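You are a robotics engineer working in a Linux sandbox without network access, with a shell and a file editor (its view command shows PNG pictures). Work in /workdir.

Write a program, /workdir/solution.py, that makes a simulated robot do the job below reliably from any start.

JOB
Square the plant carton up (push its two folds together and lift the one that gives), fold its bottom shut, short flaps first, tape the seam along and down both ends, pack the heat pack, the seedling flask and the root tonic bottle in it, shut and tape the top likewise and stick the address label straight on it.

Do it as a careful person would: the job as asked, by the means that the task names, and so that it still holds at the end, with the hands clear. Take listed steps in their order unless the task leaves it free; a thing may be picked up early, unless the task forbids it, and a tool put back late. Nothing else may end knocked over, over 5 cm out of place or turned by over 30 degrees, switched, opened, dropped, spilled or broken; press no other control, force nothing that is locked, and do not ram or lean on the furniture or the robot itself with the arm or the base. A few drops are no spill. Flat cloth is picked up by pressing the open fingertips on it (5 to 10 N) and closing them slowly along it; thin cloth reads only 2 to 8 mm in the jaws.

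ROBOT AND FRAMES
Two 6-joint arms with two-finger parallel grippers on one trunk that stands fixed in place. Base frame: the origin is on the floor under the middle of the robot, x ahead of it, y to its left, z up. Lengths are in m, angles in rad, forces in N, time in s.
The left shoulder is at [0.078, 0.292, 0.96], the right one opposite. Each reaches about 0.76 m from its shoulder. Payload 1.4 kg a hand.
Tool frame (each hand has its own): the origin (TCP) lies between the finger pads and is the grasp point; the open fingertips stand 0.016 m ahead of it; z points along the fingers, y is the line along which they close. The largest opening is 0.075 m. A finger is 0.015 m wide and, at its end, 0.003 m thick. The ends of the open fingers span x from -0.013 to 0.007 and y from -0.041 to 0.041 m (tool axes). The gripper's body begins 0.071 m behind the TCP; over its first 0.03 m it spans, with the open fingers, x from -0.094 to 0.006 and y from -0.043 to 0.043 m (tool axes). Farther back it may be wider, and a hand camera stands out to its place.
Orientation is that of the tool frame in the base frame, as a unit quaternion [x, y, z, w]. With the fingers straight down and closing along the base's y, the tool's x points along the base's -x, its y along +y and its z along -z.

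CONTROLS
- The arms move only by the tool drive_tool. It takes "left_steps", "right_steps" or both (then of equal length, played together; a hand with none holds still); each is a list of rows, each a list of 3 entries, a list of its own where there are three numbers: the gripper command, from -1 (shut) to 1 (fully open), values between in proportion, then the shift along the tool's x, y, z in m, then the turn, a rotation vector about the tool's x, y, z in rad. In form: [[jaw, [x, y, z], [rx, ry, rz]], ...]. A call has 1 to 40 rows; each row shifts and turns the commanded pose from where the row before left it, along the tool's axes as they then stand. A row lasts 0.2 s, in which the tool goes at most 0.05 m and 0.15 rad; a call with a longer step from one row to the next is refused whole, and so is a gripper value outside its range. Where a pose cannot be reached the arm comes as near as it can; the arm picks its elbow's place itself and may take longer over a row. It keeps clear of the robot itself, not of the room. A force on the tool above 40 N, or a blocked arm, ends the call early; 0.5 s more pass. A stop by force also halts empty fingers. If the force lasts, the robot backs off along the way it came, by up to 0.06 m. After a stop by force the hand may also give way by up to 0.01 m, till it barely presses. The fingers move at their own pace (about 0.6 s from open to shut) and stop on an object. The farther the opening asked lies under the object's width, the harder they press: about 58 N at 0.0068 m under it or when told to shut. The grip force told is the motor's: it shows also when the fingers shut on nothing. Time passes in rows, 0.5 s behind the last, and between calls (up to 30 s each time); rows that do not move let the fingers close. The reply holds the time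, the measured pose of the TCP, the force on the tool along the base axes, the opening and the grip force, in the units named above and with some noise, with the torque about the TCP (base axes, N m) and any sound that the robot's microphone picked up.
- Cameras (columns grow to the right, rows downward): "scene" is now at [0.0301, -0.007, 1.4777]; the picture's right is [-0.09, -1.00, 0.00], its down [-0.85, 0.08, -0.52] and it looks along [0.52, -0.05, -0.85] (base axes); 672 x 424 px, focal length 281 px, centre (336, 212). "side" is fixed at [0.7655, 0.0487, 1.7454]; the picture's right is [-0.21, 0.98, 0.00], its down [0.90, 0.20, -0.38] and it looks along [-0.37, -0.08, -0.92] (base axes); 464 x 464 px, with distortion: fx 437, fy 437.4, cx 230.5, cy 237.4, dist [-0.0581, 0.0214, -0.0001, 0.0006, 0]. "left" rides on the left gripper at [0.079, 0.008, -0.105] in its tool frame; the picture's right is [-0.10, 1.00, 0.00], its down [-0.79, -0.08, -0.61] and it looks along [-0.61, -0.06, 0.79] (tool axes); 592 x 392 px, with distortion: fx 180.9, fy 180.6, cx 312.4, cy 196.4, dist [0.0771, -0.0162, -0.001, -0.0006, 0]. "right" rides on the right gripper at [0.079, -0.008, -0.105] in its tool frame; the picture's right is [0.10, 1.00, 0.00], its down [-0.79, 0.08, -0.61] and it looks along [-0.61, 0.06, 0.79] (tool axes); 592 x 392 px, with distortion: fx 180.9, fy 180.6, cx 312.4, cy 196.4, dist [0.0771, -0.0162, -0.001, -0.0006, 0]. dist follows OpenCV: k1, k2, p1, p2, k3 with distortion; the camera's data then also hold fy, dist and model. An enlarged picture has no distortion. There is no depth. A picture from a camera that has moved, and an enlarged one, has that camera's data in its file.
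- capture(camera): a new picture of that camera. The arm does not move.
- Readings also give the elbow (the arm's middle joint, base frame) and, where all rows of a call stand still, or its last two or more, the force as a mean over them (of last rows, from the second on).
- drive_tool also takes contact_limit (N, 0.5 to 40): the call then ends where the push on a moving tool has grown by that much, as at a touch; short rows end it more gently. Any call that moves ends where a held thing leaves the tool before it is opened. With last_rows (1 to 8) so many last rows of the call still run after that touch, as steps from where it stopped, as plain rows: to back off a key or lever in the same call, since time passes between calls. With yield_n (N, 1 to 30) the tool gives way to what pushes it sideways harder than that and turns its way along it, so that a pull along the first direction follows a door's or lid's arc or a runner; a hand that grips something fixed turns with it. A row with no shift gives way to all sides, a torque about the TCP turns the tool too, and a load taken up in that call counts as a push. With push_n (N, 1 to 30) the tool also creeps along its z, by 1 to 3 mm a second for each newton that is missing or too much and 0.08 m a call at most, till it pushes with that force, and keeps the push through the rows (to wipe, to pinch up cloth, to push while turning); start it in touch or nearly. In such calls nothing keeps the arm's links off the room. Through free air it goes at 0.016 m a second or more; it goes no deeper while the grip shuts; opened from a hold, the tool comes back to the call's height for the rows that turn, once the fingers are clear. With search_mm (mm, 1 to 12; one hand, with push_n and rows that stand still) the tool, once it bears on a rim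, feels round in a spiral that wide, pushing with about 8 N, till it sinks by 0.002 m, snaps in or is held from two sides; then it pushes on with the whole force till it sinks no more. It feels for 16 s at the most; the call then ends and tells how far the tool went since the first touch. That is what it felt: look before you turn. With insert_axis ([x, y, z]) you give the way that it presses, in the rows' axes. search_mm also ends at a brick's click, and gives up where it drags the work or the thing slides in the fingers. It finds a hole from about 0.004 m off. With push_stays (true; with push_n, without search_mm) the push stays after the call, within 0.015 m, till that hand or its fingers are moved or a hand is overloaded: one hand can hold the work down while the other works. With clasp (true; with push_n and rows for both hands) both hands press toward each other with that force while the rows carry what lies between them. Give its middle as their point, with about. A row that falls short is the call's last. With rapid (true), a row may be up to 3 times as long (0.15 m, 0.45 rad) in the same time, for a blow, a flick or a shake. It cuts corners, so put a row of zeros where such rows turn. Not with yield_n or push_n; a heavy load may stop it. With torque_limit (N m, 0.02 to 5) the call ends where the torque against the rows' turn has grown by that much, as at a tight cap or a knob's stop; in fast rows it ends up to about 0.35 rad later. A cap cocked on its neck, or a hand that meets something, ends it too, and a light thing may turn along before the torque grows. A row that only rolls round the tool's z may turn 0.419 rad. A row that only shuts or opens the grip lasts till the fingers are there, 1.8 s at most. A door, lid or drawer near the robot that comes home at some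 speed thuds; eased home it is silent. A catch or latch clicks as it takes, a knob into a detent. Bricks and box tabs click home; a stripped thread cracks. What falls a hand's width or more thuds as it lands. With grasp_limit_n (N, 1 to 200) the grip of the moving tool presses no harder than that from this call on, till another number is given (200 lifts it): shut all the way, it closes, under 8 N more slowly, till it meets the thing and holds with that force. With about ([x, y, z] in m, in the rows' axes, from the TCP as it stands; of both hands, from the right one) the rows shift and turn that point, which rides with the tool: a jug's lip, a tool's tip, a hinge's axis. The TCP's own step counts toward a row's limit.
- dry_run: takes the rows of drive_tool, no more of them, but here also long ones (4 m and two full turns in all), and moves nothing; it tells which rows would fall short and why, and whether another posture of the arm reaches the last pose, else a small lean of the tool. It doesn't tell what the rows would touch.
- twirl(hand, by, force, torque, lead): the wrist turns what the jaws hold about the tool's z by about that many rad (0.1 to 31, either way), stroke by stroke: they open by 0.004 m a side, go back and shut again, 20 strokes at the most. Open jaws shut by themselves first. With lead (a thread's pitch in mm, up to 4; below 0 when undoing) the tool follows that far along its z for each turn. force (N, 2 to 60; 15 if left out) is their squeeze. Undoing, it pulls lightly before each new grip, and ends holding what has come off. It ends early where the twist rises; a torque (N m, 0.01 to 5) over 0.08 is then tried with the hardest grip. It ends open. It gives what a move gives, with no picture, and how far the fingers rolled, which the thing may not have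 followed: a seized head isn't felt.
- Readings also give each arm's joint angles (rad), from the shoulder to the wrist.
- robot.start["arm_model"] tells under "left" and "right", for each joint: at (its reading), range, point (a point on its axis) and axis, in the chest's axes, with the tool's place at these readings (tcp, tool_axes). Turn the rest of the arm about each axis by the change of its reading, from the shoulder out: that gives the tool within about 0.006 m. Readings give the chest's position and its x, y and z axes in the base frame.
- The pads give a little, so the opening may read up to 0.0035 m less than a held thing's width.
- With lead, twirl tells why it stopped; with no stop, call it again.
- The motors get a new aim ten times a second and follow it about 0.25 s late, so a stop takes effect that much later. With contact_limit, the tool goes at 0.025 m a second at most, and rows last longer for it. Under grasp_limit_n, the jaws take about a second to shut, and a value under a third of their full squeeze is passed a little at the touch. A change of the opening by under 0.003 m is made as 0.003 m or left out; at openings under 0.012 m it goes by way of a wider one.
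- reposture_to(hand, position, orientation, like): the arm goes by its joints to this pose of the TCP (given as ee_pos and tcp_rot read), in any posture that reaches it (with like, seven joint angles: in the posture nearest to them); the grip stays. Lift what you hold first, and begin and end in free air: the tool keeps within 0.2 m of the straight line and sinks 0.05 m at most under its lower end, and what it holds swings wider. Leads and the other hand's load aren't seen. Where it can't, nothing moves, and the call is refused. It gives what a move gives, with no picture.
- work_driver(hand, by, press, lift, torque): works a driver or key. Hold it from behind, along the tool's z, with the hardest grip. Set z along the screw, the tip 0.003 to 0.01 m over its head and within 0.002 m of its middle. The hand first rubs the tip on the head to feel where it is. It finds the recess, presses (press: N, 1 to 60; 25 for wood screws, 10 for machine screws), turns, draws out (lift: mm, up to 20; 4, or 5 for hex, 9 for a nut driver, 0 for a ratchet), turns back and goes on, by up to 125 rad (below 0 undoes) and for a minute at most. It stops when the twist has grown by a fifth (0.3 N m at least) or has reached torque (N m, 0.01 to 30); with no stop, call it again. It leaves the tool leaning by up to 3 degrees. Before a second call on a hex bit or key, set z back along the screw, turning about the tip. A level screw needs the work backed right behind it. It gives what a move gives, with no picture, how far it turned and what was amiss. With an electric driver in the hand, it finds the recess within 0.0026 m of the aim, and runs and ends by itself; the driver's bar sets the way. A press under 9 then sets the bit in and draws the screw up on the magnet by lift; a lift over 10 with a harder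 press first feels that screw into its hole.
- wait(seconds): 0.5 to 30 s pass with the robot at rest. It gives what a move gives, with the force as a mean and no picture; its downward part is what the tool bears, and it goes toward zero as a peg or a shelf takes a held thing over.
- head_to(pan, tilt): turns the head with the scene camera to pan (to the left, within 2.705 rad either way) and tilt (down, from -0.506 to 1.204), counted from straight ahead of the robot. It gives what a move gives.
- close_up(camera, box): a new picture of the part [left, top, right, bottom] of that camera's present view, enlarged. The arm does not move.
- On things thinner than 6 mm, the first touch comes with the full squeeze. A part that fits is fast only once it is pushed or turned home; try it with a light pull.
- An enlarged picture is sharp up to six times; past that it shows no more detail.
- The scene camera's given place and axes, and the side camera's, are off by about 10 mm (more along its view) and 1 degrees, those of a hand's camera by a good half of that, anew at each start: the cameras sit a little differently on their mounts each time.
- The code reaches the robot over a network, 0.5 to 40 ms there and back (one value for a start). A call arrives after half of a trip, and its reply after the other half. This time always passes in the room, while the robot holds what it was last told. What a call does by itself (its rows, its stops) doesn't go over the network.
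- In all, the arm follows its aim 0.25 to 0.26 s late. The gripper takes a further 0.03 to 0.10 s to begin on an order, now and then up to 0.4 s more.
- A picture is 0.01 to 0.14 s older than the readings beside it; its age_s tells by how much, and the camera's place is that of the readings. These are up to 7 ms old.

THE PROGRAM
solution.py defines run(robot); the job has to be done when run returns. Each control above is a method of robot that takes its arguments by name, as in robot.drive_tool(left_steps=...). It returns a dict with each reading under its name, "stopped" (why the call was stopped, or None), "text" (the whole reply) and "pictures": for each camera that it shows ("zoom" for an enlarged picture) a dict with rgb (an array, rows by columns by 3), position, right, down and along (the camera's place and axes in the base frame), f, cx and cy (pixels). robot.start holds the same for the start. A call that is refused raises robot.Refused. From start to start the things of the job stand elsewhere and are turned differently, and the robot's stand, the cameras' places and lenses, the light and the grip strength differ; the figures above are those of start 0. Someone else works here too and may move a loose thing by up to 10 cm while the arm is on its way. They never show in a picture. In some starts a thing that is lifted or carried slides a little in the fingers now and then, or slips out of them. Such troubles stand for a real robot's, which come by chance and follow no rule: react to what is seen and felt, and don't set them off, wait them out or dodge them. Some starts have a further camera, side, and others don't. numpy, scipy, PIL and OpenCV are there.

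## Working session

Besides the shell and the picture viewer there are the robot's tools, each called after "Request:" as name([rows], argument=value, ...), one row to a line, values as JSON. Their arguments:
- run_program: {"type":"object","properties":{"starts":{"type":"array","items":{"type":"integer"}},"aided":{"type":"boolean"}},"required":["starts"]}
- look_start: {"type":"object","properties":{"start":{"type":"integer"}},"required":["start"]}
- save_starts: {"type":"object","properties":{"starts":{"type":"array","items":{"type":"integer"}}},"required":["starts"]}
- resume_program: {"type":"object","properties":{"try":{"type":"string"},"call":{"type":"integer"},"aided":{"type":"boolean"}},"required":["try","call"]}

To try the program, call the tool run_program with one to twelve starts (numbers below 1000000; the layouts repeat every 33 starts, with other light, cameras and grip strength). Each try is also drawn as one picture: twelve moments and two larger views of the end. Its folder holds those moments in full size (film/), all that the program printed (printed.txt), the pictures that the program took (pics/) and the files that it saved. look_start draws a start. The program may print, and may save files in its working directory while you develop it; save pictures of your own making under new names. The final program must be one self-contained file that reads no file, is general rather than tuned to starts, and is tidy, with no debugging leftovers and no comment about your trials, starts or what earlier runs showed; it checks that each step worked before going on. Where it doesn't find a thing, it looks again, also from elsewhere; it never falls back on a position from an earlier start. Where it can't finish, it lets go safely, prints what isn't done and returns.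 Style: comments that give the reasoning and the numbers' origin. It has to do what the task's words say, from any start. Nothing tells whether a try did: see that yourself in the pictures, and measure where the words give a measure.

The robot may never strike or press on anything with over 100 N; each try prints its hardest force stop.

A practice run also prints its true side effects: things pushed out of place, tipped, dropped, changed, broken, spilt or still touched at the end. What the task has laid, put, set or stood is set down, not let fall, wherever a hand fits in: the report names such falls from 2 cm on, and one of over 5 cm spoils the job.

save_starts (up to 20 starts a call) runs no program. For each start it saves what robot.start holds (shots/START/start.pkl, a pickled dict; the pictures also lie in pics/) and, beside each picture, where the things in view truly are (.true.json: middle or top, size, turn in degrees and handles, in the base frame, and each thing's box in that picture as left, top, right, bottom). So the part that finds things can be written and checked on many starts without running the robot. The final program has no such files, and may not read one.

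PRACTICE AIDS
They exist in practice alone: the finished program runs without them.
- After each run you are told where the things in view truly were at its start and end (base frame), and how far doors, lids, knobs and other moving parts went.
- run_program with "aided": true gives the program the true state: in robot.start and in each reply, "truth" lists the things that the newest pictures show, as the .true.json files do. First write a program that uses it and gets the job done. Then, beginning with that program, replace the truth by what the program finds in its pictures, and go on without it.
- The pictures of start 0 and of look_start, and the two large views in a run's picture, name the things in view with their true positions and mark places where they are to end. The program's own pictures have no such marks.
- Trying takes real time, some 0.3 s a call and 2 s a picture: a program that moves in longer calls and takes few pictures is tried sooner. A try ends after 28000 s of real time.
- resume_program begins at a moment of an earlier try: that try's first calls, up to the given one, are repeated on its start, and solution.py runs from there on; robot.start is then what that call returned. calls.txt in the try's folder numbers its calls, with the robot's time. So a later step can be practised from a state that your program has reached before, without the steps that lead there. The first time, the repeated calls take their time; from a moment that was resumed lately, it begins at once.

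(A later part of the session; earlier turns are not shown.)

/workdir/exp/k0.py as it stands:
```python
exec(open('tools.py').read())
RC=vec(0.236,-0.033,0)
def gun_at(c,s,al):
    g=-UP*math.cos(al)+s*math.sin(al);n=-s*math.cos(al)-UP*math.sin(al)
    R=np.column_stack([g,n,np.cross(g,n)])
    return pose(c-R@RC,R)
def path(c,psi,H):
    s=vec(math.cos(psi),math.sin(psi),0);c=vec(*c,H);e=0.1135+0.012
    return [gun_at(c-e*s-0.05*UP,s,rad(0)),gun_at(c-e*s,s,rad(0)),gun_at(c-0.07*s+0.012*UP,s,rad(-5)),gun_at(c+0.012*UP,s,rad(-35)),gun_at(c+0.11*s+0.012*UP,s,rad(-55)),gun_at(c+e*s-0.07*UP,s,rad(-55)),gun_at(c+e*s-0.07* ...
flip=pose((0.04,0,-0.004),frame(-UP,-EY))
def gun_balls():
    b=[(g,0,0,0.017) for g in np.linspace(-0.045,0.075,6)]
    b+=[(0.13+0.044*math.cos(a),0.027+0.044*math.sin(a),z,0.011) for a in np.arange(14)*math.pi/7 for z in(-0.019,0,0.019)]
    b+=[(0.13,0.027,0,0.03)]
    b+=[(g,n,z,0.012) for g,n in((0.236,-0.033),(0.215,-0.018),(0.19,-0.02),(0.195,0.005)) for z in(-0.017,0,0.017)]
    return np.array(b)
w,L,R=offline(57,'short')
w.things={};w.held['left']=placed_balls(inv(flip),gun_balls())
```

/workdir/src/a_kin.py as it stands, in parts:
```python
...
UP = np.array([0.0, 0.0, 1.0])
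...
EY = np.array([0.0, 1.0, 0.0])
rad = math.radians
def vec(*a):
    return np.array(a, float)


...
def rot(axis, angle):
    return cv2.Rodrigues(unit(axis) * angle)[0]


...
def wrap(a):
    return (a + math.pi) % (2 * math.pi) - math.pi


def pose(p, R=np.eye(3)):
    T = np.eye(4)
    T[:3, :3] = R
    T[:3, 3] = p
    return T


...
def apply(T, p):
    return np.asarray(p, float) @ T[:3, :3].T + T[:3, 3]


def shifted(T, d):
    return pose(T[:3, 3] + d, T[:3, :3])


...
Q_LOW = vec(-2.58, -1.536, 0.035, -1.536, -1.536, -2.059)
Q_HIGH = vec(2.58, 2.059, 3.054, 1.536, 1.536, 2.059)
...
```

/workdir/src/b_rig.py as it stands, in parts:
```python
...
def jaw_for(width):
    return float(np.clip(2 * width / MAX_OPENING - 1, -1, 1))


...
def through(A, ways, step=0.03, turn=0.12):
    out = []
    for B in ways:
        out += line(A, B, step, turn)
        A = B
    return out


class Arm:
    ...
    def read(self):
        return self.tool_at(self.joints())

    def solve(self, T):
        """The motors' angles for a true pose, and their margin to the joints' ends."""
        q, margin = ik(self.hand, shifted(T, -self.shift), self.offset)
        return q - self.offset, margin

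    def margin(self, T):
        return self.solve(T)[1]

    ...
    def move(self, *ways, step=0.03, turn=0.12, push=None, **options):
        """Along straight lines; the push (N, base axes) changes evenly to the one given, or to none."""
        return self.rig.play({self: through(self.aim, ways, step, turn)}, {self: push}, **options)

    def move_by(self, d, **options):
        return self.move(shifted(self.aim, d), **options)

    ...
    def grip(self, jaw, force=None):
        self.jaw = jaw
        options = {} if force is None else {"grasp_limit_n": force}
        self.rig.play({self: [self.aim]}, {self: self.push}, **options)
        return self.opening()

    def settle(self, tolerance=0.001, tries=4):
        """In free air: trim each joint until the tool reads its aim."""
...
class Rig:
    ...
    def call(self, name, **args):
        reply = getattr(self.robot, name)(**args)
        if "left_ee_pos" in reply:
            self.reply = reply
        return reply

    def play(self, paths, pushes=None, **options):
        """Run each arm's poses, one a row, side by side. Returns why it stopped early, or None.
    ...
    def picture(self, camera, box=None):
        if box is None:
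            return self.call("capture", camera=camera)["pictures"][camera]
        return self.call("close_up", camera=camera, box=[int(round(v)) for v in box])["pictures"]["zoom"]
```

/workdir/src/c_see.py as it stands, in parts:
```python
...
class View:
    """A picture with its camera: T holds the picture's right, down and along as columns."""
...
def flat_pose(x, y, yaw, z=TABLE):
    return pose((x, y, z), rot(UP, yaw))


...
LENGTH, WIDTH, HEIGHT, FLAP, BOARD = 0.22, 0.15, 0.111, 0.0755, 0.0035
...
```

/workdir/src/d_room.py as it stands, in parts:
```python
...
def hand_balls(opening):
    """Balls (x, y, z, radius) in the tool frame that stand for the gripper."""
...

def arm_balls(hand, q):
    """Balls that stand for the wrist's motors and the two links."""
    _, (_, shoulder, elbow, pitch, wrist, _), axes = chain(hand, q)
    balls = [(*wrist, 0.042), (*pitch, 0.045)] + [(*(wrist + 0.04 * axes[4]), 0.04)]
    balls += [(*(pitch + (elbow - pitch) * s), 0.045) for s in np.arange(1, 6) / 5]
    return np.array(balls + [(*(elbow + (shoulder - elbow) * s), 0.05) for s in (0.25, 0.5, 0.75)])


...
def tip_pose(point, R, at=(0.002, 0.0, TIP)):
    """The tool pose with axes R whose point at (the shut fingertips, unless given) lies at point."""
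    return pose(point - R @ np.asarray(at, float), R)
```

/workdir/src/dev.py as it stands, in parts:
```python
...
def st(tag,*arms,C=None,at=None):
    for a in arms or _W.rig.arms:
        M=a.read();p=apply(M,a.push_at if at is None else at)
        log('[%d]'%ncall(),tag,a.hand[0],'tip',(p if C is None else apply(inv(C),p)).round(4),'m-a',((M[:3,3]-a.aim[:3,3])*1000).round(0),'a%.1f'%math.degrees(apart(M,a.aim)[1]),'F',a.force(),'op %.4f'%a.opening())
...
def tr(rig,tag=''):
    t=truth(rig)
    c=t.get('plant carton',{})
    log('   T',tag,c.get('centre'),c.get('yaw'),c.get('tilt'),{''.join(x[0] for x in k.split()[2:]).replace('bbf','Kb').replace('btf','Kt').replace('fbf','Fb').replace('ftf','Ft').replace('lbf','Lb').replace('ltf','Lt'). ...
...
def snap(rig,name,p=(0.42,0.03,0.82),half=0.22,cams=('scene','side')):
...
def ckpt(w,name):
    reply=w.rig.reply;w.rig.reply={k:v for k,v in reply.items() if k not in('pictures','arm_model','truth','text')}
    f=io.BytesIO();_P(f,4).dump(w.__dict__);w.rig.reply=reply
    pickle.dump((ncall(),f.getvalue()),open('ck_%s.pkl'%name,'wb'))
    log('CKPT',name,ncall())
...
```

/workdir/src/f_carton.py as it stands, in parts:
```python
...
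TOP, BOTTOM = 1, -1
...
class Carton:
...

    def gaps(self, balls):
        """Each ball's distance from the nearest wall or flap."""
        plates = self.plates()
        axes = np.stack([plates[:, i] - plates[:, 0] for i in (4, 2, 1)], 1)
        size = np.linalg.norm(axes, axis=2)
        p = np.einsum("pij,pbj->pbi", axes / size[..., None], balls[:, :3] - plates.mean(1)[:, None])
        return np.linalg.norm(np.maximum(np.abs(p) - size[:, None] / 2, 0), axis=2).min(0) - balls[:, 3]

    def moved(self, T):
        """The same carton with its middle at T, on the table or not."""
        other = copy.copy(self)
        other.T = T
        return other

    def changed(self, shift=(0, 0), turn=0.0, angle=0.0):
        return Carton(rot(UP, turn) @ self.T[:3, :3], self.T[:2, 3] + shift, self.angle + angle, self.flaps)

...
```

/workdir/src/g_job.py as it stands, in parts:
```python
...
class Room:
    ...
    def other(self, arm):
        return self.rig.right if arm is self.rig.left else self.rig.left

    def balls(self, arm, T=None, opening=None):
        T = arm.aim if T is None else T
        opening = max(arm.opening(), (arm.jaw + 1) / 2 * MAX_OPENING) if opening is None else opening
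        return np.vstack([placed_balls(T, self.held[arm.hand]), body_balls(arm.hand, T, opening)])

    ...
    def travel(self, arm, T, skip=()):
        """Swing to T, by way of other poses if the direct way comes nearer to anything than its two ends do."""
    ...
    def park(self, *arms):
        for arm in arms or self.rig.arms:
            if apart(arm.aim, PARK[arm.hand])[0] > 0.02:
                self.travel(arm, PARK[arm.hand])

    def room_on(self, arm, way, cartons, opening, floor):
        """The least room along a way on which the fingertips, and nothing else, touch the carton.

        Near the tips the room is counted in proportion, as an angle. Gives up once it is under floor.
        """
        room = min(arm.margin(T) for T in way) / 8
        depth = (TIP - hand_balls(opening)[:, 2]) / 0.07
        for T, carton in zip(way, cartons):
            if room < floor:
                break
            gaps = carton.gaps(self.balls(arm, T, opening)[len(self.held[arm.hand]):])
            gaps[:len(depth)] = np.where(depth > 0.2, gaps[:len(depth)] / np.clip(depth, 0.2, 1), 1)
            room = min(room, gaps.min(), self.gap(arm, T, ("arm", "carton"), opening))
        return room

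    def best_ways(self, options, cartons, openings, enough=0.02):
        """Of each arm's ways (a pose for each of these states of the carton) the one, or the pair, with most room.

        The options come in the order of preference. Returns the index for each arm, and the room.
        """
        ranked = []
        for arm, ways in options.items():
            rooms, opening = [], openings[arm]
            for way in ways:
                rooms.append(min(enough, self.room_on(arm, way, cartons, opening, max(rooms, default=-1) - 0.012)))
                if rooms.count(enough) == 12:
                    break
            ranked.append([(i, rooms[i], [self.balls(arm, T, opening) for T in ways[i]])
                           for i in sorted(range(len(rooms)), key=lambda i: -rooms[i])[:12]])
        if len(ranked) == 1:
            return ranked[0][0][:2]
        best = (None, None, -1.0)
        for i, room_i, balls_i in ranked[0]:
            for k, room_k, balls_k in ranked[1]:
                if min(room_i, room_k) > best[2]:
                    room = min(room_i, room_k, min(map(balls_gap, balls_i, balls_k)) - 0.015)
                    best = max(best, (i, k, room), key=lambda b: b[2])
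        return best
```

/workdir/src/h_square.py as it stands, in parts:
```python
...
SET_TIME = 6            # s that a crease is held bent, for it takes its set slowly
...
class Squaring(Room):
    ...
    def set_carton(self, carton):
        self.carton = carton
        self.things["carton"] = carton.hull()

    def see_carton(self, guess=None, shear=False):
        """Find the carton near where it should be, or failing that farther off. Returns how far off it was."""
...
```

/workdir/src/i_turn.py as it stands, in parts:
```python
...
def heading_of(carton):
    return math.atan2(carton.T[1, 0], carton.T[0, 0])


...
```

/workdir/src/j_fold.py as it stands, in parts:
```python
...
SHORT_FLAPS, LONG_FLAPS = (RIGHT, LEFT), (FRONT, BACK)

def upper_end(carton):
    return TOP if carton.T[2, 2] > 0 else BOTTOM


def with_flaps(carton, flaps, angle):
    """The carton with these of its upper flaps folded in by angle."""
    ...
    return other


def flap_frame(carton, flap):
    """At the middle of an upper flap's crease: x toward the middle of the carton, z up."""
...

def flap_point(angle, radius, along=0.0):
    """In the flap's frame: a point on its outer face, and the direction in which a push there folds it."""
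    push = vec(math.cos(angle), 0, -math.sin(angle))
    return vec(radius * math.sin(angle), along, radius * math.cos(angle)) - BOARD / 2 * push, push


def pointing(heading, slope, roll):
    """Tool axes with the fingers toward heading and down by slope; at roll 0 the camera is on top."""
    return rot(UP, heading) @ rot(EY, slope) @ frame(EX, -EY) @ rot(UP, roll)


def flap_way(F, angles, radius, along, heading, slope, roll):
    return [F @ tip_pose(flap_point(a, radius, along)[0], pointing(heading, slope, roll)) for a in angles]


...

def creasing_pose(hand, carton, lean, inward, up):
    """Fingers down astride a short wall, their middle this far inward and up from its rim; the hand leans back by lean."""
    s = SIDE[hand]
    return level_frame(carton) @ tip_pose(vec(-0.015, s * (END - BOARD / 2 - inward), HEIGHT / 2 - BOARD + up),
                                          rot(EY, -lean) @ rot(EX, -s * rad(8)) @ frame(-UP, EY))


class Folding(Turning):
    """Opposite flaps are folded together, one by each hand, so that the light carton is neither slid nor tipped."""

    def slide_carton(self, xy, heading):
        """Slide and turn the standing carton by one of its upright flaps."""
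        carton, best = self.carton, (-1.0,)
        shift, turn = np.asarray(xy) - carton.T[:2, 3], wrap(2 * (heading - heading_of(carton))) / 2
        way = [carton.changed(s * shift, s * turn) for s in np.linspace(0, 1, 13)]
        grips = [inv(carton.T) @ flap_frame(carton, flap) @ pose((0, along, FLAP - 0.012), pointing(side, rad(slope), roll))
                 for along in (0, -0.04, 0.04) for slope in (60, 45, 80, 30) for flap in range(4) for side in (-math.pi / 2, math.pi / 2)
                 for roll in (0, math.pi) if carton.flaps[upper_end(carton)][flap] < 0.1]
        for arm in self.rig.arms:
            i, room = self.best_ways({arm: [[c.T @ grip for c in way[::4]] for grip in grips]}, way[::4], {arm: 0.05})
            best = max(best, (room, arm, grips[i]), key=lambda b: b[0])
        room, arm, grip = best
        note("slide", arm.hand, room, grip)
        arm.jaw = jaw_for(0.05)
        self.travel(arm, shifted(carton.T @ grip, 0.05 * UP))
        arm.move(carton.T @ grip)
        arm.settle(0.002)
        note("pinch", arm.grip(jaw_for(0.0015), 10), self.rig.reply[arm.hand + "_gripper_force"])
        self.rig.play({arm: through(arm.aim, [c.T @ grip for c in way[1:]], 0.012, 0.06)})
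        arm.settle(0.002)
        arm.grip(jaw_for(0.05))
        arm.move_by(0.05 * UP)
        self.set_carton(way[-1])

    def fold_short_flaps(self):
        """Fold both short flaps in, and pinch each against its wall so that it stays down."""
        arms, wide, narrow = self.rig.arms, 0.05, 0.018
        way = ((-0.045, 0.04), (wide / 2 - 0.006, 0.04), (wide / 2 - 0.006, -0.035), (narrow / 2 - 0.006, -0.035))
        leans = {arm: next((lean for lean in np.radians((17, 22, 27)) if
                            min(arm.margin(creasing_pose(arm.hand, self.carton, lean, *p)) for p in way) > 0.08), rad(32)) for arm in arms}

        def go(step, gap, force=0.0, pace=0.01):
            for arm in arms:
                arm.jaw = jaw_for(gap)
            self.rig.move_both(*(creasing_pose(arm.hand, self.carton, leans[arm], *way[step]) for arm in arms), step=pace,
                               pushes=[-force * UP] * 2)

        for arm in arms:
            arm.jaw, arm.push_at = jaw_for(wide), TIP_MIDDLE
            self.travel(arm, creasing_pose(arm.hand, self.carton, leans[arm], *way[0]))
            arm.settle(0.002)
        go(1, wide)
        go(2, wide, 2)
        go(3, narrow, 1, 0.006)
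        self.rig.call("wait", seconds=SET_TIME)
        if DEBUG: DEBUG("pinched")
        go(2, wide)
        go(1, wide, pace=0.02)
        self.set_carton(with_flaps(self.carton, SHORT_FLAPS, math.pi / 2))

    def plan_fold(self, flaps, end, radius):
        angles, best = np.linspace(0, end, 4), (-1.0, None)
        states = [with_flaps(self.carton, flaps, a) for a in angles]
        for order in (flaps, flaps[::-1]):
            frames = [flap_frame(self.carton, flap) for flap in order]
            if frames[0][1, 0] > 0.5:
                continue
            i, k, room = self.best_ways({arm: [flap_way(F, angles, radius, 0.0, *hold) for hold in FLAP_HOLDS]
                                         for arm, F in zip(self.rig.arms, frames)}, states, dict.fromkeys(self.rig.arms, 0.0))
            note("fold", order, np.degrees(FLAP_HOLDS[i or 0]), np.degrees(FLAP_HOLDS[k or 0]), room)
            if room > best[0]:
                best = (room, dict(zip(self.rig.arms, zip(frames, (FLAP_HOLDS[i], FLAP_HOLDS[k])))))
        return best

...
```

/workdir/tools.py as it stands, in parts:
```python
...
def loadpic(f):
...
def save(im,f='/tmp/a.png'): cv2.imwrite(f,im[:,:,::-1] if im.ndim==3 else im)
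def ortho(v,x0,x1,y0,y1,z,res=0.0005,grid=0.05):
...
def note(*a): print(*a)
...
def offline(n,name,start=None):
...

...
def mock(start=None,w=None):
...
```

View /tmp/a.png

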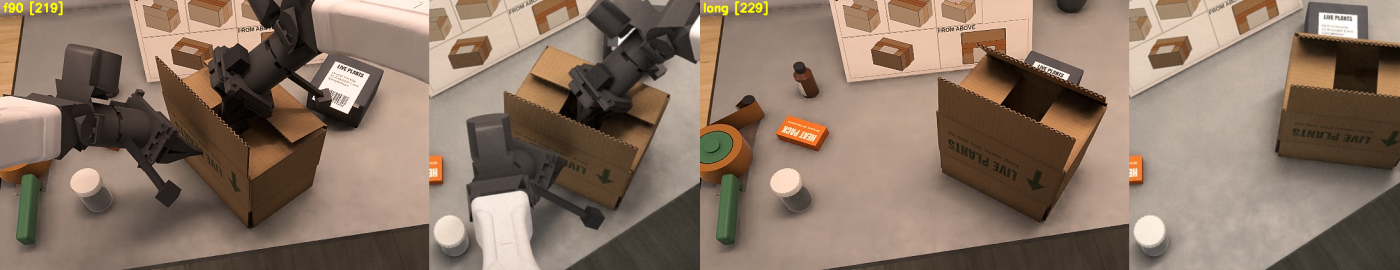

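```bash
cd /workdir
python3 - <<'E'
s=open('src/f_carton.py').read()
s=s.replace('''    def gaps(self, balls):
        """Each ball's distance from the nearest wall or flap."""
        plates = self.plates()
''','''    def gaps(self, balls, but=None):
        """Each ball's distance from the nearest wall or flap, leaving out the upper flap but."""
        plates = self.plates()
        if but is not None:
            plates = np.delete(plates, 3 * but + (1 if self.upper_end() == TOP else 2), 0)
''')
s=s.replace('''    def moved(self, T):''','''    def upper_end(self):
        return TOP if self.T[2, 2] > 0 else BOTTOM

    def moved(self, T):''')
open('src/f_carton.py','w').write(s)
s=open('src/g_job.py').read()
s=s.replace('def room_on(self, arm, way, cartons, opening, floor):','def room_on(self, arm, way, cartons, opening, floor, pinched=None):')
s=s.replace('''            gaps = carton.gaps(self.balls(arm, T, opening)[len(self.held[arm.hand]):])
''','''            balls = self.balls(arm, T, opening)[len(self.held[arm.hand]):]
            gaps = carton.gaps(balls)
            if pinched is not None:
                gaps[:FINGER_BALLS] = carton.gaps(balls[:FINGER_BALLS], pinched)
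''')
s=s.replace('enough=0.02):','enough=0.02, pinched=None):').replace('max(rooms, default=-1) - 0.012)))','max(rooms, default=-1) - 0.012, pinched)))')
open('src/g_job.py','w').write(s)
s=open('src/d_room.py').read()
s=s.replace('''def arm_balls(''','''FINGER_BALLS = np.count_nonzero(hand_balls(0)[:, 3] == 0)       # these come first


def arm_balls(''')
open('src/d_room.py','w').write(s)
s=open('src/j_fold.py').read()
s=s.replace('''def upper_end(carton):
    return TOP if carton.T[2, 2] > 0 else BOTTOM


''','').replace('upper_end(carton)','carton.upper_end()')
a=s.index('def flap_point');b=s.index('def pointing')
s=s[:a]+s[b:]
a=s.index('def flap_way');b=s.index('def creasing_pose')
s=s[:a]+'''def flap_grips(depth):
    """Tool poses in a flap's frame that pinch it this far under its edge, the fingers coming from above or from one end."""
    return [pose((0, -side * along, FLAP - depth), pointing(side * math.pi / 2, rad(slope), roll))
            for along, slopes in ((0, (60, 45, 80)), (0.05, (60, 45, 80, 30)), (0.085, (45, 30, 15)))
            for slope in slopes for side in (-1, 1) for roll in (math.pi, 0)]


'''+s[b:]
a=s.index('class Folding');b=s.index('    def fold_short_flaps')
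s=s[:a]+'''class Folding(Turning):
    """The flaps are worked so that the forces cancel, for the light carton slides or tips under a newton."""

    def plan_pinch(self, flap, states, depth):
        """The room, the arm and its poses for holding this flap through these states of the carton."""
        frames = [flap_frame(c, flap) @ pose(R=rot(EY, c.flaps[c.upper_end()][flap])) for c in states]
        ways, best = [[F @ grip for F in frames] for grip in flap_grips(depth)], (-1.0,)
        for arm in self.rig.arms:
            i, room = self.best_ways({arm: [[shifted(way[0], 0.03 * UP)] + way[::4] for way in ways]},
                                     states[:1] + states[::4], {arm: BOARD}, pinched=flap)
            note("pinch", flap, arm.hand, i, room)
            best = max(best, (room, arm, ways[i]), key=lambda b: b[0])
        return best

    def pinch_flap(self, arm, T):
        arm.jaw, arm.push_at = jaw_for(0.04), np.zeros(3)
        self.park(self.other(arm))
        self.travel(arm, shifted(T, 0.04 * UP))
        arm.move(T)
        arm.settle(0.002)
        note("pinch", arm.grip(jaw_for(0.0015), 10), self.rig.reply[arm.hand + "_gripper_force"])

    def slide_carton(self, xy, heading):
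        """Slide and turn the standing carton by one of its upright flaps."""
        carton = self.carton
        shift, turn = np.asarray(xy) - carton.T[:2, 3], wrap(2 * (heading - heading_of(carton))) / 2
        states = [carton.changed(s * shift, s * turn) for s in np.linspace(0, 1, 13)]
        room, arm, way = max((self.plan_pinch(flap, states, 0.012) for flap in LONG_FLAPS), key=lambda b: b[0])
        self.pinch_flap(arm, way[0])
        self.rig.play({arm: through(arm.aim, way[1:], 0.012, 0.06)})
        arm.settle(0.002)
        arm.grip(jaw_for(0.04))
        arm.move_by(0.04 * UP)
        self.set_carton(states[-1])

    def crease_long_flap(self, flap):
        """Pinch the flap and roll it about its crease, pressing down so that the carton does not roll along."""
        states = [with_flaps(self.carton, [flap], a) for a in np.linspace(0, rad(78), 13)]
        room, arm, way = self.plan_pinch(flap, states, 0.018)
        self.pinch_flap(arm, way[0])
        arm.move(way[0], push=-3 * UP)
        self.rig.play({arm: way[1:]}, {arm: arm.push})
        self.rig.call("wait", seconds=SET_TIME)
        if DEBUG: DEBUG("bent")
        self.rig.play({arm: way[:6:-1]})
        if DEBUG: DEBUG("back")
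        arm.grip(jaw_for(0.02))
        arm.move(arm.aim @ pose((0, 0, -0.045)))
        self.set_carton(states[7])

'''+s[b:]
s=s[:s.index('    def plan_fold(self')].rstrip()+'\n'
open('src/j_fold.py','w').write(s)
E
grep -n "def pose" -A3 src/a_kin.py
cat > exp/e37.py <<'E'
def main(w):
    global DEBUG
    rig,eyes=w.rig,w.eyes
    L,R=arms=rig.arms
    def T(tag): rig.picture('scene');tr(rig,tag)
    def DEBUG(tag):
        T(tag);st(tag)
        if tag=='bent': snap(rig,tag,p=(0.45,0,0.9))
    for flap in LONG_FLAPS:
        w.crease_long_flap(flap);T('off');w.park();w.see_carton()
    snap(rig,'long',p=(0.45,0,0.9));tr(rig);ckpt(w,'long')
E
./mockrun exp/e37.py 62 slid | tail -8; ./mk exp/e37.py 62 slid
```

```text
37:def pose(p, R=np.eye(3)):
38-    T = np.eye(4)
39-    T[:3, :3] = R
40-    T[:3, 3] = p

WARN  rows 0
resume try runs/062_start17 call 196Traceback (most recent call last):
  File "/workdir/./mockrun", line 12, in <module>
    try: main(w)
         ~~~~^^^
  File "<string>", line 10, in main
  File "/workdir/src/j_fold.py", line 83, in crease_long_flap
    room, arm, way = self.plan_pinch(flap, states, 0.018)
                     ~~~~~~~~~~~~~~~^^^^^^^^^^^^^^^^^^^^^
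  File "/workdir/src/j_fold.py", line 50, in plan_pinch
    frames = [flap_frame(c, flap) @ pose(R=rot(EY, c.flaps[c.upper_end()][flap])) for c in states]
                                    ~~~~^^^^^^^^^^^^^^^^^^^^^^^^^^^^^^^^^^^^^^^^^
TypeError: pose() missing 1 required positional argument: 'p'
```

```bash
cd /workdir; sed -i 's/def pose(p, R=np.eye(3)):/def pose(p=0.0, R=np.eye(3)):/' src/a_kin.py; ./mockrun exp/e37.py 62 slid | tail -8; ./mk exp/e37.py 62 slid
```

```text
pinch 0 left 39 -0.119
pinch 0 right 38 0.0
pinch 0.002 0.1
pinch 2 left 25 -0.044
pinch 2 right 36 0.0
pinch 0.002 0.1
WARN crease_long_flap:86 right margin 0.010; crease_long_flap:89 right margin 0.010 rows 195
resume try runs/062_start17 call 196
```

```bash
cd /workdir; cat > exp/k5.py <<'E'
exec(open('tools.py').read())
w,L,R=offline(62,'slid');mock(w=w)
opts=[(a,s,side,roll) for a,ss in ((0,(60,45,80)),(0.05,(60,45,80,30)),(0.085,(45,30,15))) for s in ss for side in(-1,1) for roll in(180,0)]
names=['joint','own','table']+[k for k in w.things if k!='carton']
for flap in LONG_FLAPS:
  states=[with_flaps(w.carton,[flap],a) for a in np.radians((0,26,52,78))]
  frames=[flap_frame(c,flap)@pose(R=rot(EY,c.flaps[c.upper_end()][flap])) for c in states]
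  for arm in (L,R):
    for o,g in zip(opts,flap_grips(0.018)):
        ms=[arm.margin(F@g) for F in frames]
        if min(ms)>-0.1:
            print(flap,arm.hand,o,np.round(ms,2),[int(Q) for Q in [np.argmin(np.minimum(arm.solve(F@g)[0]-Q_LOW,Q_HIGH-arm.solve(F@g)[0]))+1 for F in frames]],[round(w.room_on(arm,[F@g],[c],BOARD,-1,flap),3) for F,c in zip(frames,states)])
E
python3 exp/k5.py | sed 's/np.float64//g'
```

```text
0 right (0, 60, 1, 180) [0.35 0.72 0.73 0.36] [4, 4, 5, 5] [(0.027), (0.027), (-0.01), (-0.024)]
0 right (0, 45, 1, 180) [0.96 1.27 0.9  0.62] [4, 4, 5, 5] [(0.016), (0.016), (-0.007), (-0.03)]
0 right (0.05, 60, 1, 180) [0.65 0.9  0.72 0.34] [4, 4, 5, 5] [(0.04), (0.04), (-0.01), (-0.024)]
0 right (0.05, 45, 1, 180) [1.07 1.1  0.89 0.57] [4, 3, 5, 4] [(0.028), (0.028), (-0.007), (-0.03)]
0 right (0.05, 80, 1, 180) [-0.05  0.29  0.47  0.17] [4, 4, 4, 5] [(-0.007), (0.037), (0.003), (-0.026)]
0 right (0.05, 30, 1, 180) [1.   0.82 0.66 0.3 ] [3, 3, 3, 4] [(0.015), (0.015), (-0.009), (-0.019)]
0 right (0.085, 45, 1, 180) [1.08 0.97 0.76 0.51] [4, 3, 3, 4] [(0.04), (0.04), (-0.007), (-0.013)]
0 right (0.085, 30, 1, 180) [0.88 0.7  0.52 0.23] [3, 3, 3, 4] [(0.04), (0.04), (-0.007), (-0.006)]
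0 right (0.085, 15, 1, 180) [0.62 0.48 0.35 0.01] [3, 3, 3, 4] [(0.043), (0.043), (0.011), (0.0)]
2 right (0, 60, -1, 180) [0.56 0.58 0.59 0.17] [4, 4, 5, 5] [(0.027), (0.027), (-0.01), (-0.024)]
2 right (0, 45, -1, 180) [1.1  1.08 0.66 0.35] [4, 5, 5, 5] [(0.016), (0.016), (-0.007), (-0.03)]
2 right (0.05, 60, -1, 180) [0.72 0.74 0.57 0.15] [4, 4, 5, 5] [(0.04), (0.04), (-0.01), (-0.024)]
2 right (0.05, 45, -1, 180) [1.14 1.06 0.62 0.3 ] [4, 5, 5, 5] [(0.028), (0.028), (-0.007), (-0.03)]
2 right (0.05, 30, -1, 180) [0.87 0.84 0.77 0.47] [3, 3, 5, 4] [(0.015), (0.015), (-0.009), (-0.019)]
2 right (0.085, 45, -1, 180) [1.05 1.02 0.6  0.26] [3, 3, 5, 5] [(0.04), (0.04), (-0.007), (-0.013)]
2 right (0.085, 30, -1, 180) [0.75 0.72 0.66 0.43] [3, 3, 3, 4] [(0.04), (0.04), (-0.007), (-0.006)]
2 right (0.085, 15, -1, 180) [0.48 0.46 0.42 0.11] [3, 3, 3, 4] [(0.043), (0.043), (0.011), (0.0)]
```

```bash
cd /workdir; sed -i 's/(0.085, (45, 30, 15))/(0.095, (45, 30, 22, 15))/; s/rad(78), 13/rad(73), 13/; s/states, 0.018/states, 0.015/' src/j_fold.py; ./mockrun exp/e37.py 62 slid | tail -8; ./mk exp/e37.py 62 slid
```

```text
pinch 0 left 43 -0.118
pinch 0 right 42 0.013
pinch 0.002 0.1
pinch 2 left 25 -0.045
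pinch 2 right 40 0.012
pinch 0.002 0.1
WARN  rows 193
resume try runs/062_start17 call 196
```

Request:
resume_program(try="runs/062_start17", call=196, aided=true)

```text
start 17: the program ran to its end; ended at 445 s after 37 calls; force stops 0; side effects: none; picture: runs/064_start17/film.png
truly, at the start (base frame, m): plant carton middle [0.467, 0.049, 0.742], turned -86.0 degrees; heat pack middle [0.593, 0.217, 0.751], turned 60.0 degrees; plant carton inside top [0.418, 0.046, 0.818], turned -86.0 degrees; seedling flask middle [0.442, 0.234, 0.779], turned 173.0 degrees; root tonic bottle middle [0.711, 0.214, 0.781], turned 143.0 degrees; address label middle [0.585, -0.263, 0.815], turned -128.0 degrees; plant carton back bottom flap middle [0.383, -0.106, 0.751], turned to 0.0 degrees (shut 90.0, open 0.0); plant carton front bottom flap middle [0.374, 0.044, 0.742], turned to 0.0 degrees (shut 90.0, open 0.0); plant carton left bottom flap middle [0.375, 0.079, 0.748], turned to 0.0 degrees (shut 90.0, open 0.0); plant carton back wall middle [0.477, -0.1, 0.751], turned to 178.0 degrees (shut 90.0, open 0.0); plant carton left wall middle [0.465, 0.085, 0.748], turned to 2.0 degrees (shut 90.0, open 0.0); plant carton back top flap middle [0.57, -0.094, 0.751], turned to 0.0 degrees (shut 90.0, open 0.0); plant carton front top flap middle [0.561, 0.055, 0.742], turned to 0.0 degrees (shut 90.0, open 0.0); plant carton left top flap middle [0.555, 0.09, 0.748], turned to 0.0 degrees (shut 90.0, open 0.0); green tape gun middle [0.517, 0.37, 0.769], turned 1.0 degrees
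truly, at the end (base frame, m): plant carton middle [0.406, 0.065, 0.871], turned -150.0 degrees; heat pack middle [0.593, 0.226, 0.751], turned 62.0 degrees; plant carton inside top [0.444, -0.001, 0.921], turned -150.0 degrees; seedling flask middle [0.442, 0.234, 0.779], turned 173.0 degrees; root tonic bottle middle [0.711, 0.214, 0.781], turned 143.0 degrees; address label middle [0.585, -0.263, 0.815], turned -128.0 degrees; pot deck middle [0.518, -0.595, 0.754], turned -2.0 degrees; parts block middle [0.408, -0.82, 0.748], turned -90.0 degrees; green tape gun middle [0.517, 0.37, 0.769], turned 1.0 degrees
truly, parts that move: plant carton back bottom flap turns from 90 (shut) to 0 (open) degrees: 0 at the start, -1.1 to 71.9 on the way, 40.8 at the end; plant carton front bottom flap turns from 90 (shut) to 0 (open) degrees: 0 at the start, -0.2 to 72 on the way, 40.8 at the end; plant carton left bottom flap turns from 90 (shut) to 0 (open) degrees: 0 at the start, 0 to 93.9 on the way, 93.9 at the end; plant carton back wall turns from 90 (shut) to 0 (open) degrees: 178 at the start, 90.9 to 178 on the way, 91.2 at the end; plant carton left wall turns from 90 (shut) to 0 (open) degrees: 2 at the start, 2 to 89.1 on the way, 88.8 at the end; plant carton back top flap turns from 90 (shut) to 0 (open) degrees: 0 at the start, 0 to 1.3 on the way, 1.3 at the end; plant carton front top flap turns from 90 (shut) to 0 (open) degrees: 0 at the start, 0 to 0.9 on the way, 0.9 at the end; plant carton left top flap turns from 90 (shut) to 0 (open) degrees: 0 at the start, 0 to 0 on the way, 0 at the end
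```

```bash
cd /workdir; R=$(./last); cut -c1-190 $R/log.txt; ./mont 2 700 $R/s_*.png
```

```text
[196] pinch 0 left 43 -0.11768079092212468
[196] pinch 0 right 42 0.013319956414066192
[201] pinch 0.0027 43.6
   T bent [0.405, 0.063, 0.872] -149.0 90 {'Kb': -1.1, 'Kt': 0.6, 'bw': 92.6, 'Fb': 72.0, 'Ft': 0.6, 'Lb': 93.9, 'lw': 87.4, 'Rb': 91.9, 'Rt': -0.0, 'rw': 87.4}
[205] bent l tip [0.2524 0.5451 0.989 ] m-a [-2. -1. -2.] a1.1 F [1.7 2.5 0.8] op 0.0503
[205] bent r tip [ 0.3592 -0.0345  0.9452] m-a [ 1. -1.  1.] a0.9 F [-0.1  1.2  4.8] op 0.0031
   T back [0.405, 0.063, 0.872] -149.0 90 {'Kb': -1.1, 'Kt': 0.6, 'bw': 92.6, 'Fb': 42.6, 'Ft': 0.6, 'Lb': 93.9, 'lw': 87.4, 'Rb': 91.9, 'Rt': -0.0, 'rw': 87.4}
[209] back l tip [0.2523 0.5453 0.9893] m-a [-2. -1. -1.] a1.1 F [1.3 0.6 0.8] op 0.0503
[209] back r tip [ 0.3512 -0.0186  0.973 ] m-a [ 1. -0.  2.] a0.3 F [-0.8 -1.4  0.3] op 0.0031
   T off [0.405, 0.063, 0.871] -149.0 90 {'Kb': -1.1, 'Kt': 0.6, 'bw': 92.6, 'Fb': 40.9, 'Ft': 0.6, 'Lb': 93.9, 'lw': 87.4, 'Rb': 91.9, 'Rt': -0.0, 'rw': 87.4}
[214] carton False [ 0.4488 -0.0031  0.871 ] 89.99470929910474 fill 0.961 off 0.0033
[214] pinch 2 left 25 -0.051557077492207365
[214] pinch 2 right 40 0.01191388601263687
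[218] pinch 0.0031 13.1
   T bent [0.404, 0.064, 0.872] -150.0 90 {'Kb': 71.9, 'Kt': 1.3, 'bw': 90.9, 'Fb': 40.8, 'Ft': 0.9, 'Lb': 93.9, 'lw': 89.1, 'Rb': 91.9, 'Rt': -0.0, 'rw': 89.1}
[222] bent l tip [0.2519 0.545  0.9895] m-a [-3. -1. -1.] a1.1 F [ 1.4  1.2 -0.7] op 0.0503
[222] bent r tip [ 0.376  -0.0653  0.946 ] m-a [-1.  3.  2.] a1.2 F [ 0.2 -1.1  5.3] op 0.0031
   T back [0.406, 0.066, 0.872] -150.0 90 {'Kb': 42.0, 'Kt': 1.3, 'bw': 91.3, 'Fb': 40.8, 'Ft': 0.9, 'Lb': 93.9, 'lw': 88.7, 'Rb': 91.9, 'Rt': -0.0, 'rw': 88.7}
[226] back l tip [0.2519 0.5449 0.9895] m-a [-3. -1. -1.] a1.1 F [0.3 1.5 0.1] op 0.0503
[226] back r tip [ 0.3866 -0.0797  0.9737] m-a [1. 3. 3.] a0.8 F [1.8 4.9 0.5] op 0.0031
   T off [0.406, 0.065, 0.871] -150.0 90 {'Kb': 40.8, 'Kt': 1.3, 'bw': 91.2, 'Fb': 40.8, 'Ft': 0.9, 'Lb': 93.9, 'lw': 88.8, 'Rb': 91.8, 'Rt': -0.0, 'rw': 88.8}
[231] carton False [ 0.4513 -0.      0.871 ] 89.99470929910474 fill 0.936 off 0.0065
   T  [0.406, 0.065, 0.871] -150.0 90 {}
CKPT long 233
```

View /tmp/a.png

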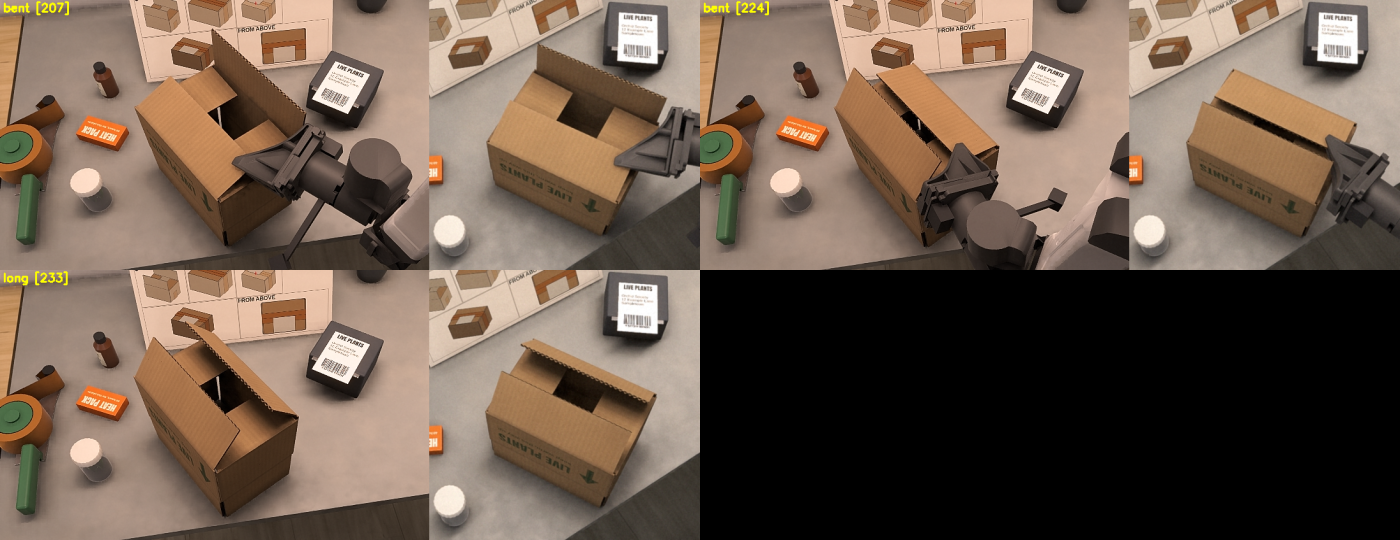

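```bash
cd /workdir
python3 - <<'E'
exec(open('tools.py').read())
ims=[]
for s in range(33):
    d=loadpic(f'shots/{s}/pics/000_scene.png') if os.path.exists(f'shots/{s}/pics/000_scene.png') else loadpic(glob.glob(f'shots/{s}/pics/*scene.png')[0])
    v=View(d)
    im=ortho(v,0.1,0.8,0.1,0.85,0.74,0.0038,0.1)
    G=flat_pose(0.21,0.62,rad(-35));P=apply(G,np.array([(-0.06,-0.012,0),(0.25,-0.045,0),(0.18,0.08,0),(0.08,0.08,0),(-0.06,0.012,0)]))
    cv2.polylines(im,[np.int32([((0.85-p[1])/0.0038,(0.8-p[0])/0.0038) for p in P])],True,(255,0,0),1)
    cv2.putText(im,str(s),(90,30),0,0.6,(255,255,255),2)
    ims.append(im)
ims+=[ims[0]*0]*2
save(np.vstack([np.hstack(ims[i:i+7]) for i in range(0,35,7)]))
E
```

```text
(no output)
```

View /tmp/a.png

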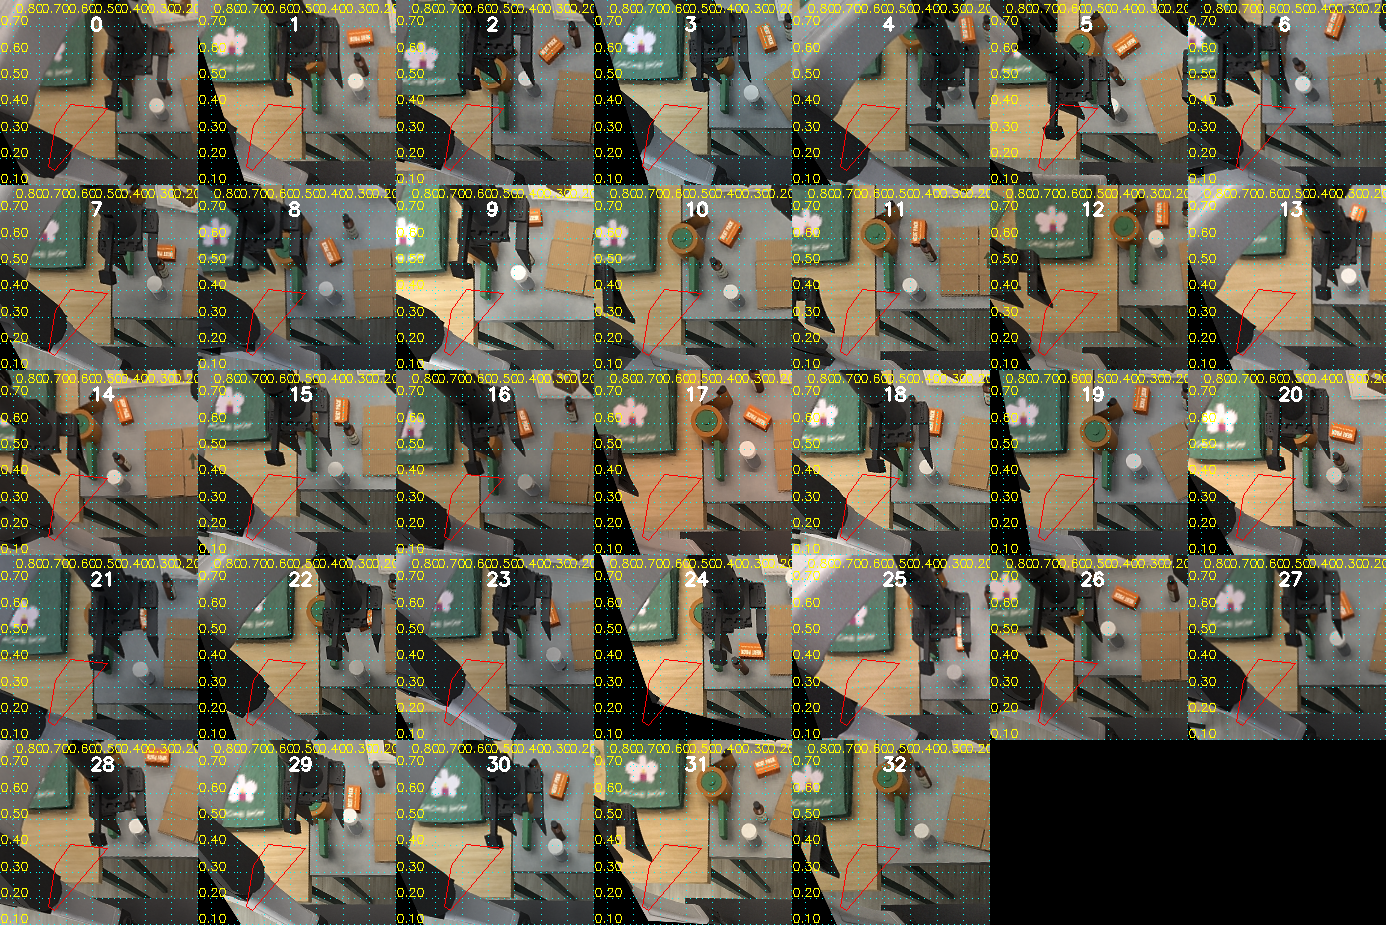

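```bash
cd /workdir; cat > exp/k6.py <<'E'
exec(open('exp/k0.py').read())
nh=len(hand_balls(0));ng=len(gun_balls())
def part(i,g): 
    if i<g: return 'gun%d'%i
    i-=g
    return 'arm%d'%(i-nh) if i>=nh else 'cam' if i>=nh-6 else 'body' if i>=nh-25 else 'fing'
for psi in (20,25,30):
  for x,y in ((0.42,0),(0.45,0.0),(0.45,0.05),(0.48,0)):
   out=''
   for H in (0.93,0.8545):
    s=vec(math.cos(rad(psi)),math.sin(rad(psi)),0);c=vec(x,y,H);e=0.1255
    for roll in (180,0):
      res=[]
      for beta in (0,15,30):
       P=[gun_at(p,s,rad(beta))@flip for p in (c-e*s-0.05*UP,c-e*s,c-0.09*s+0.012*UP)];BB=[w.balls(L,T,0.022) for T in P];ml=min(L.margin(T) for T in P)
       K=np.vstack(BB)
       for t in (0.09,0.07,0.05,0.03):
        for h in (30,40,50,58):
         for slope in (70,60,50,40,30):
            T=tip_pose(vec(x,y,H)+t*s,pointing(rad(psi+h),rad(slope),rad(roll)))
            b=w.balls(R,T,0.075)
            D=np.linalg.norm(b[:,None,:3]-K[:,:3],axis=2)-b[:,3:]-K[:,3];i,k=np.unravel_index(D.argmin(),D.shape)
            res.append((min(R.margin(T)/8,D.min()-0.015),beta,t,h,slope,roll,part(i,0),part(k%len(BB[0]),ng)) )
      res.sort(reverse=True);out+=' |%3.0f b%d t%.2f h%d s%d r%d %s %s'%(res[0][0]*1000,*res[0][1:])
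   print(psi,x,y,out)
E
python3 exp/k6.py
```

```text
20 0.42 0  | 60 b30 t0.09 h58 s30 r180 fing gun49 |-24 b30 t0.09 h58 s60 r0 fing gun49 | 60 b30 t0.09 h58 s30 r180 fing gun49 |-24 b30 t0.09 h58 s60 r0 fing gun49
20 0.45 0.0  | 56 b30 t0.09 h58 s30 r180 arm6 gun1 |-21 b30 t0.09 h58 s60 r0 fing gun49 | 57 b30 t0.09 h58 s30 r180 arm8 gun0 |-21 b30 t0.09 h58 s60 r0 fing gun49
20 0.45 0.05  | 60 b30 t0.09 h58 s30 r180 fing gun49 |-31 b30 t0.09 h58 s70 r0 arm6 gun33 | 65 b30 t0.09 h50 s40 r180 fing gun49 |-31 b30 t0.09 h58 s70 r0 fing gun49
20 0.48 0  | 49 b30 t0.09 h58 s30 r180 arm5 fing |-17 b30 t0.09 h58 s60 r0 arm6 fing | 51 b30 t0.09 h58 s30 r180 arm8 gun0 |-17 b30 t0.09 h58 s60 r0 arm8 gun0
25 0.42 0  | 41 b30 t0.07 h58 s30 r180 fing gun49 |-13 b30 t0.09 h58 s60 r0 arm8 gun0 | 41 b15 t0.09 h58 s30 r180 arm6 gun0 |-13 b30 t0.09 h58 s60 r0 arm8 gun0
25 0.45 0.0  | 33 b30 t0.07 h58 s30 r180 arm7 gun0 | -9 b30 t0.03 h58 s60 r0 fing gun49 | 35 b15 t0.09 h58 s30 r180 arm6 gun0 | -9 b30 t0.03 h58 s60 r0 fing gun49
25 0.45 0.05  | 53 b30 t0.09 h58 s30 r180 arm5 fing |-21 b30 t0.09 h58 s60 r0 arm6 fing | 60 b30 t0.09 h58 s30 r180 fing gun49 |-21 b30 t0.09 h58 s70 r0 arm6 fing
25 0.48 0  | 28 b15 t0.07 h58 s30 r180 arm5 fing | -6 b30 t0.03 h58 s60 r0 fing gun49 | 30 b0 t0.07 h58 s30 r180 arm4 fing | -6 b30 t0.03 h58 s60 r0 fing gun49
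30 0.42 0  | 24 b0 t0.07 h58 s30 r180 arm4 fing | -1 b30 t0.03 h58 s60 r0 fing gun49 | 26 b0 t0.07 h58 s30 r180 arm5 gun1 | -1 b30 t0.03 h58 s60 r0 fing gun49
30 0.45 0.0  | 20 b0 t0.05 h58 s30 r180 arm4 fing |  3 b30 t0.03 h58 s60 r0 fing gun49 | 23 b0 t0.05 h58 s30 r180 fing gun49 |  3 b30 t0.03 h58 s60 r0 fing gun49
30 0.45 0.05  | 35 b30 t0.07 h58 s30 r180 arm7 gun0 |-10 b30 t0.03 h58 s60 r0 fing gun49 | 37 b30 t0.07 h58 s30 r180 arm8 gun0 |-10 b30 t0.03 h58 s60 r0 fing gun49
30 0.48 0  | 16 b0 t0.05 h58 s30 r180 arm4 fing |  6 b15 t0.05 h58 s60 r0 arm6 fing | 20 b0 t0.05 h58 s30 r180 arm4 gun0 |  6 b15 t0.05 h58 s60 r0 arm6 gun1
```

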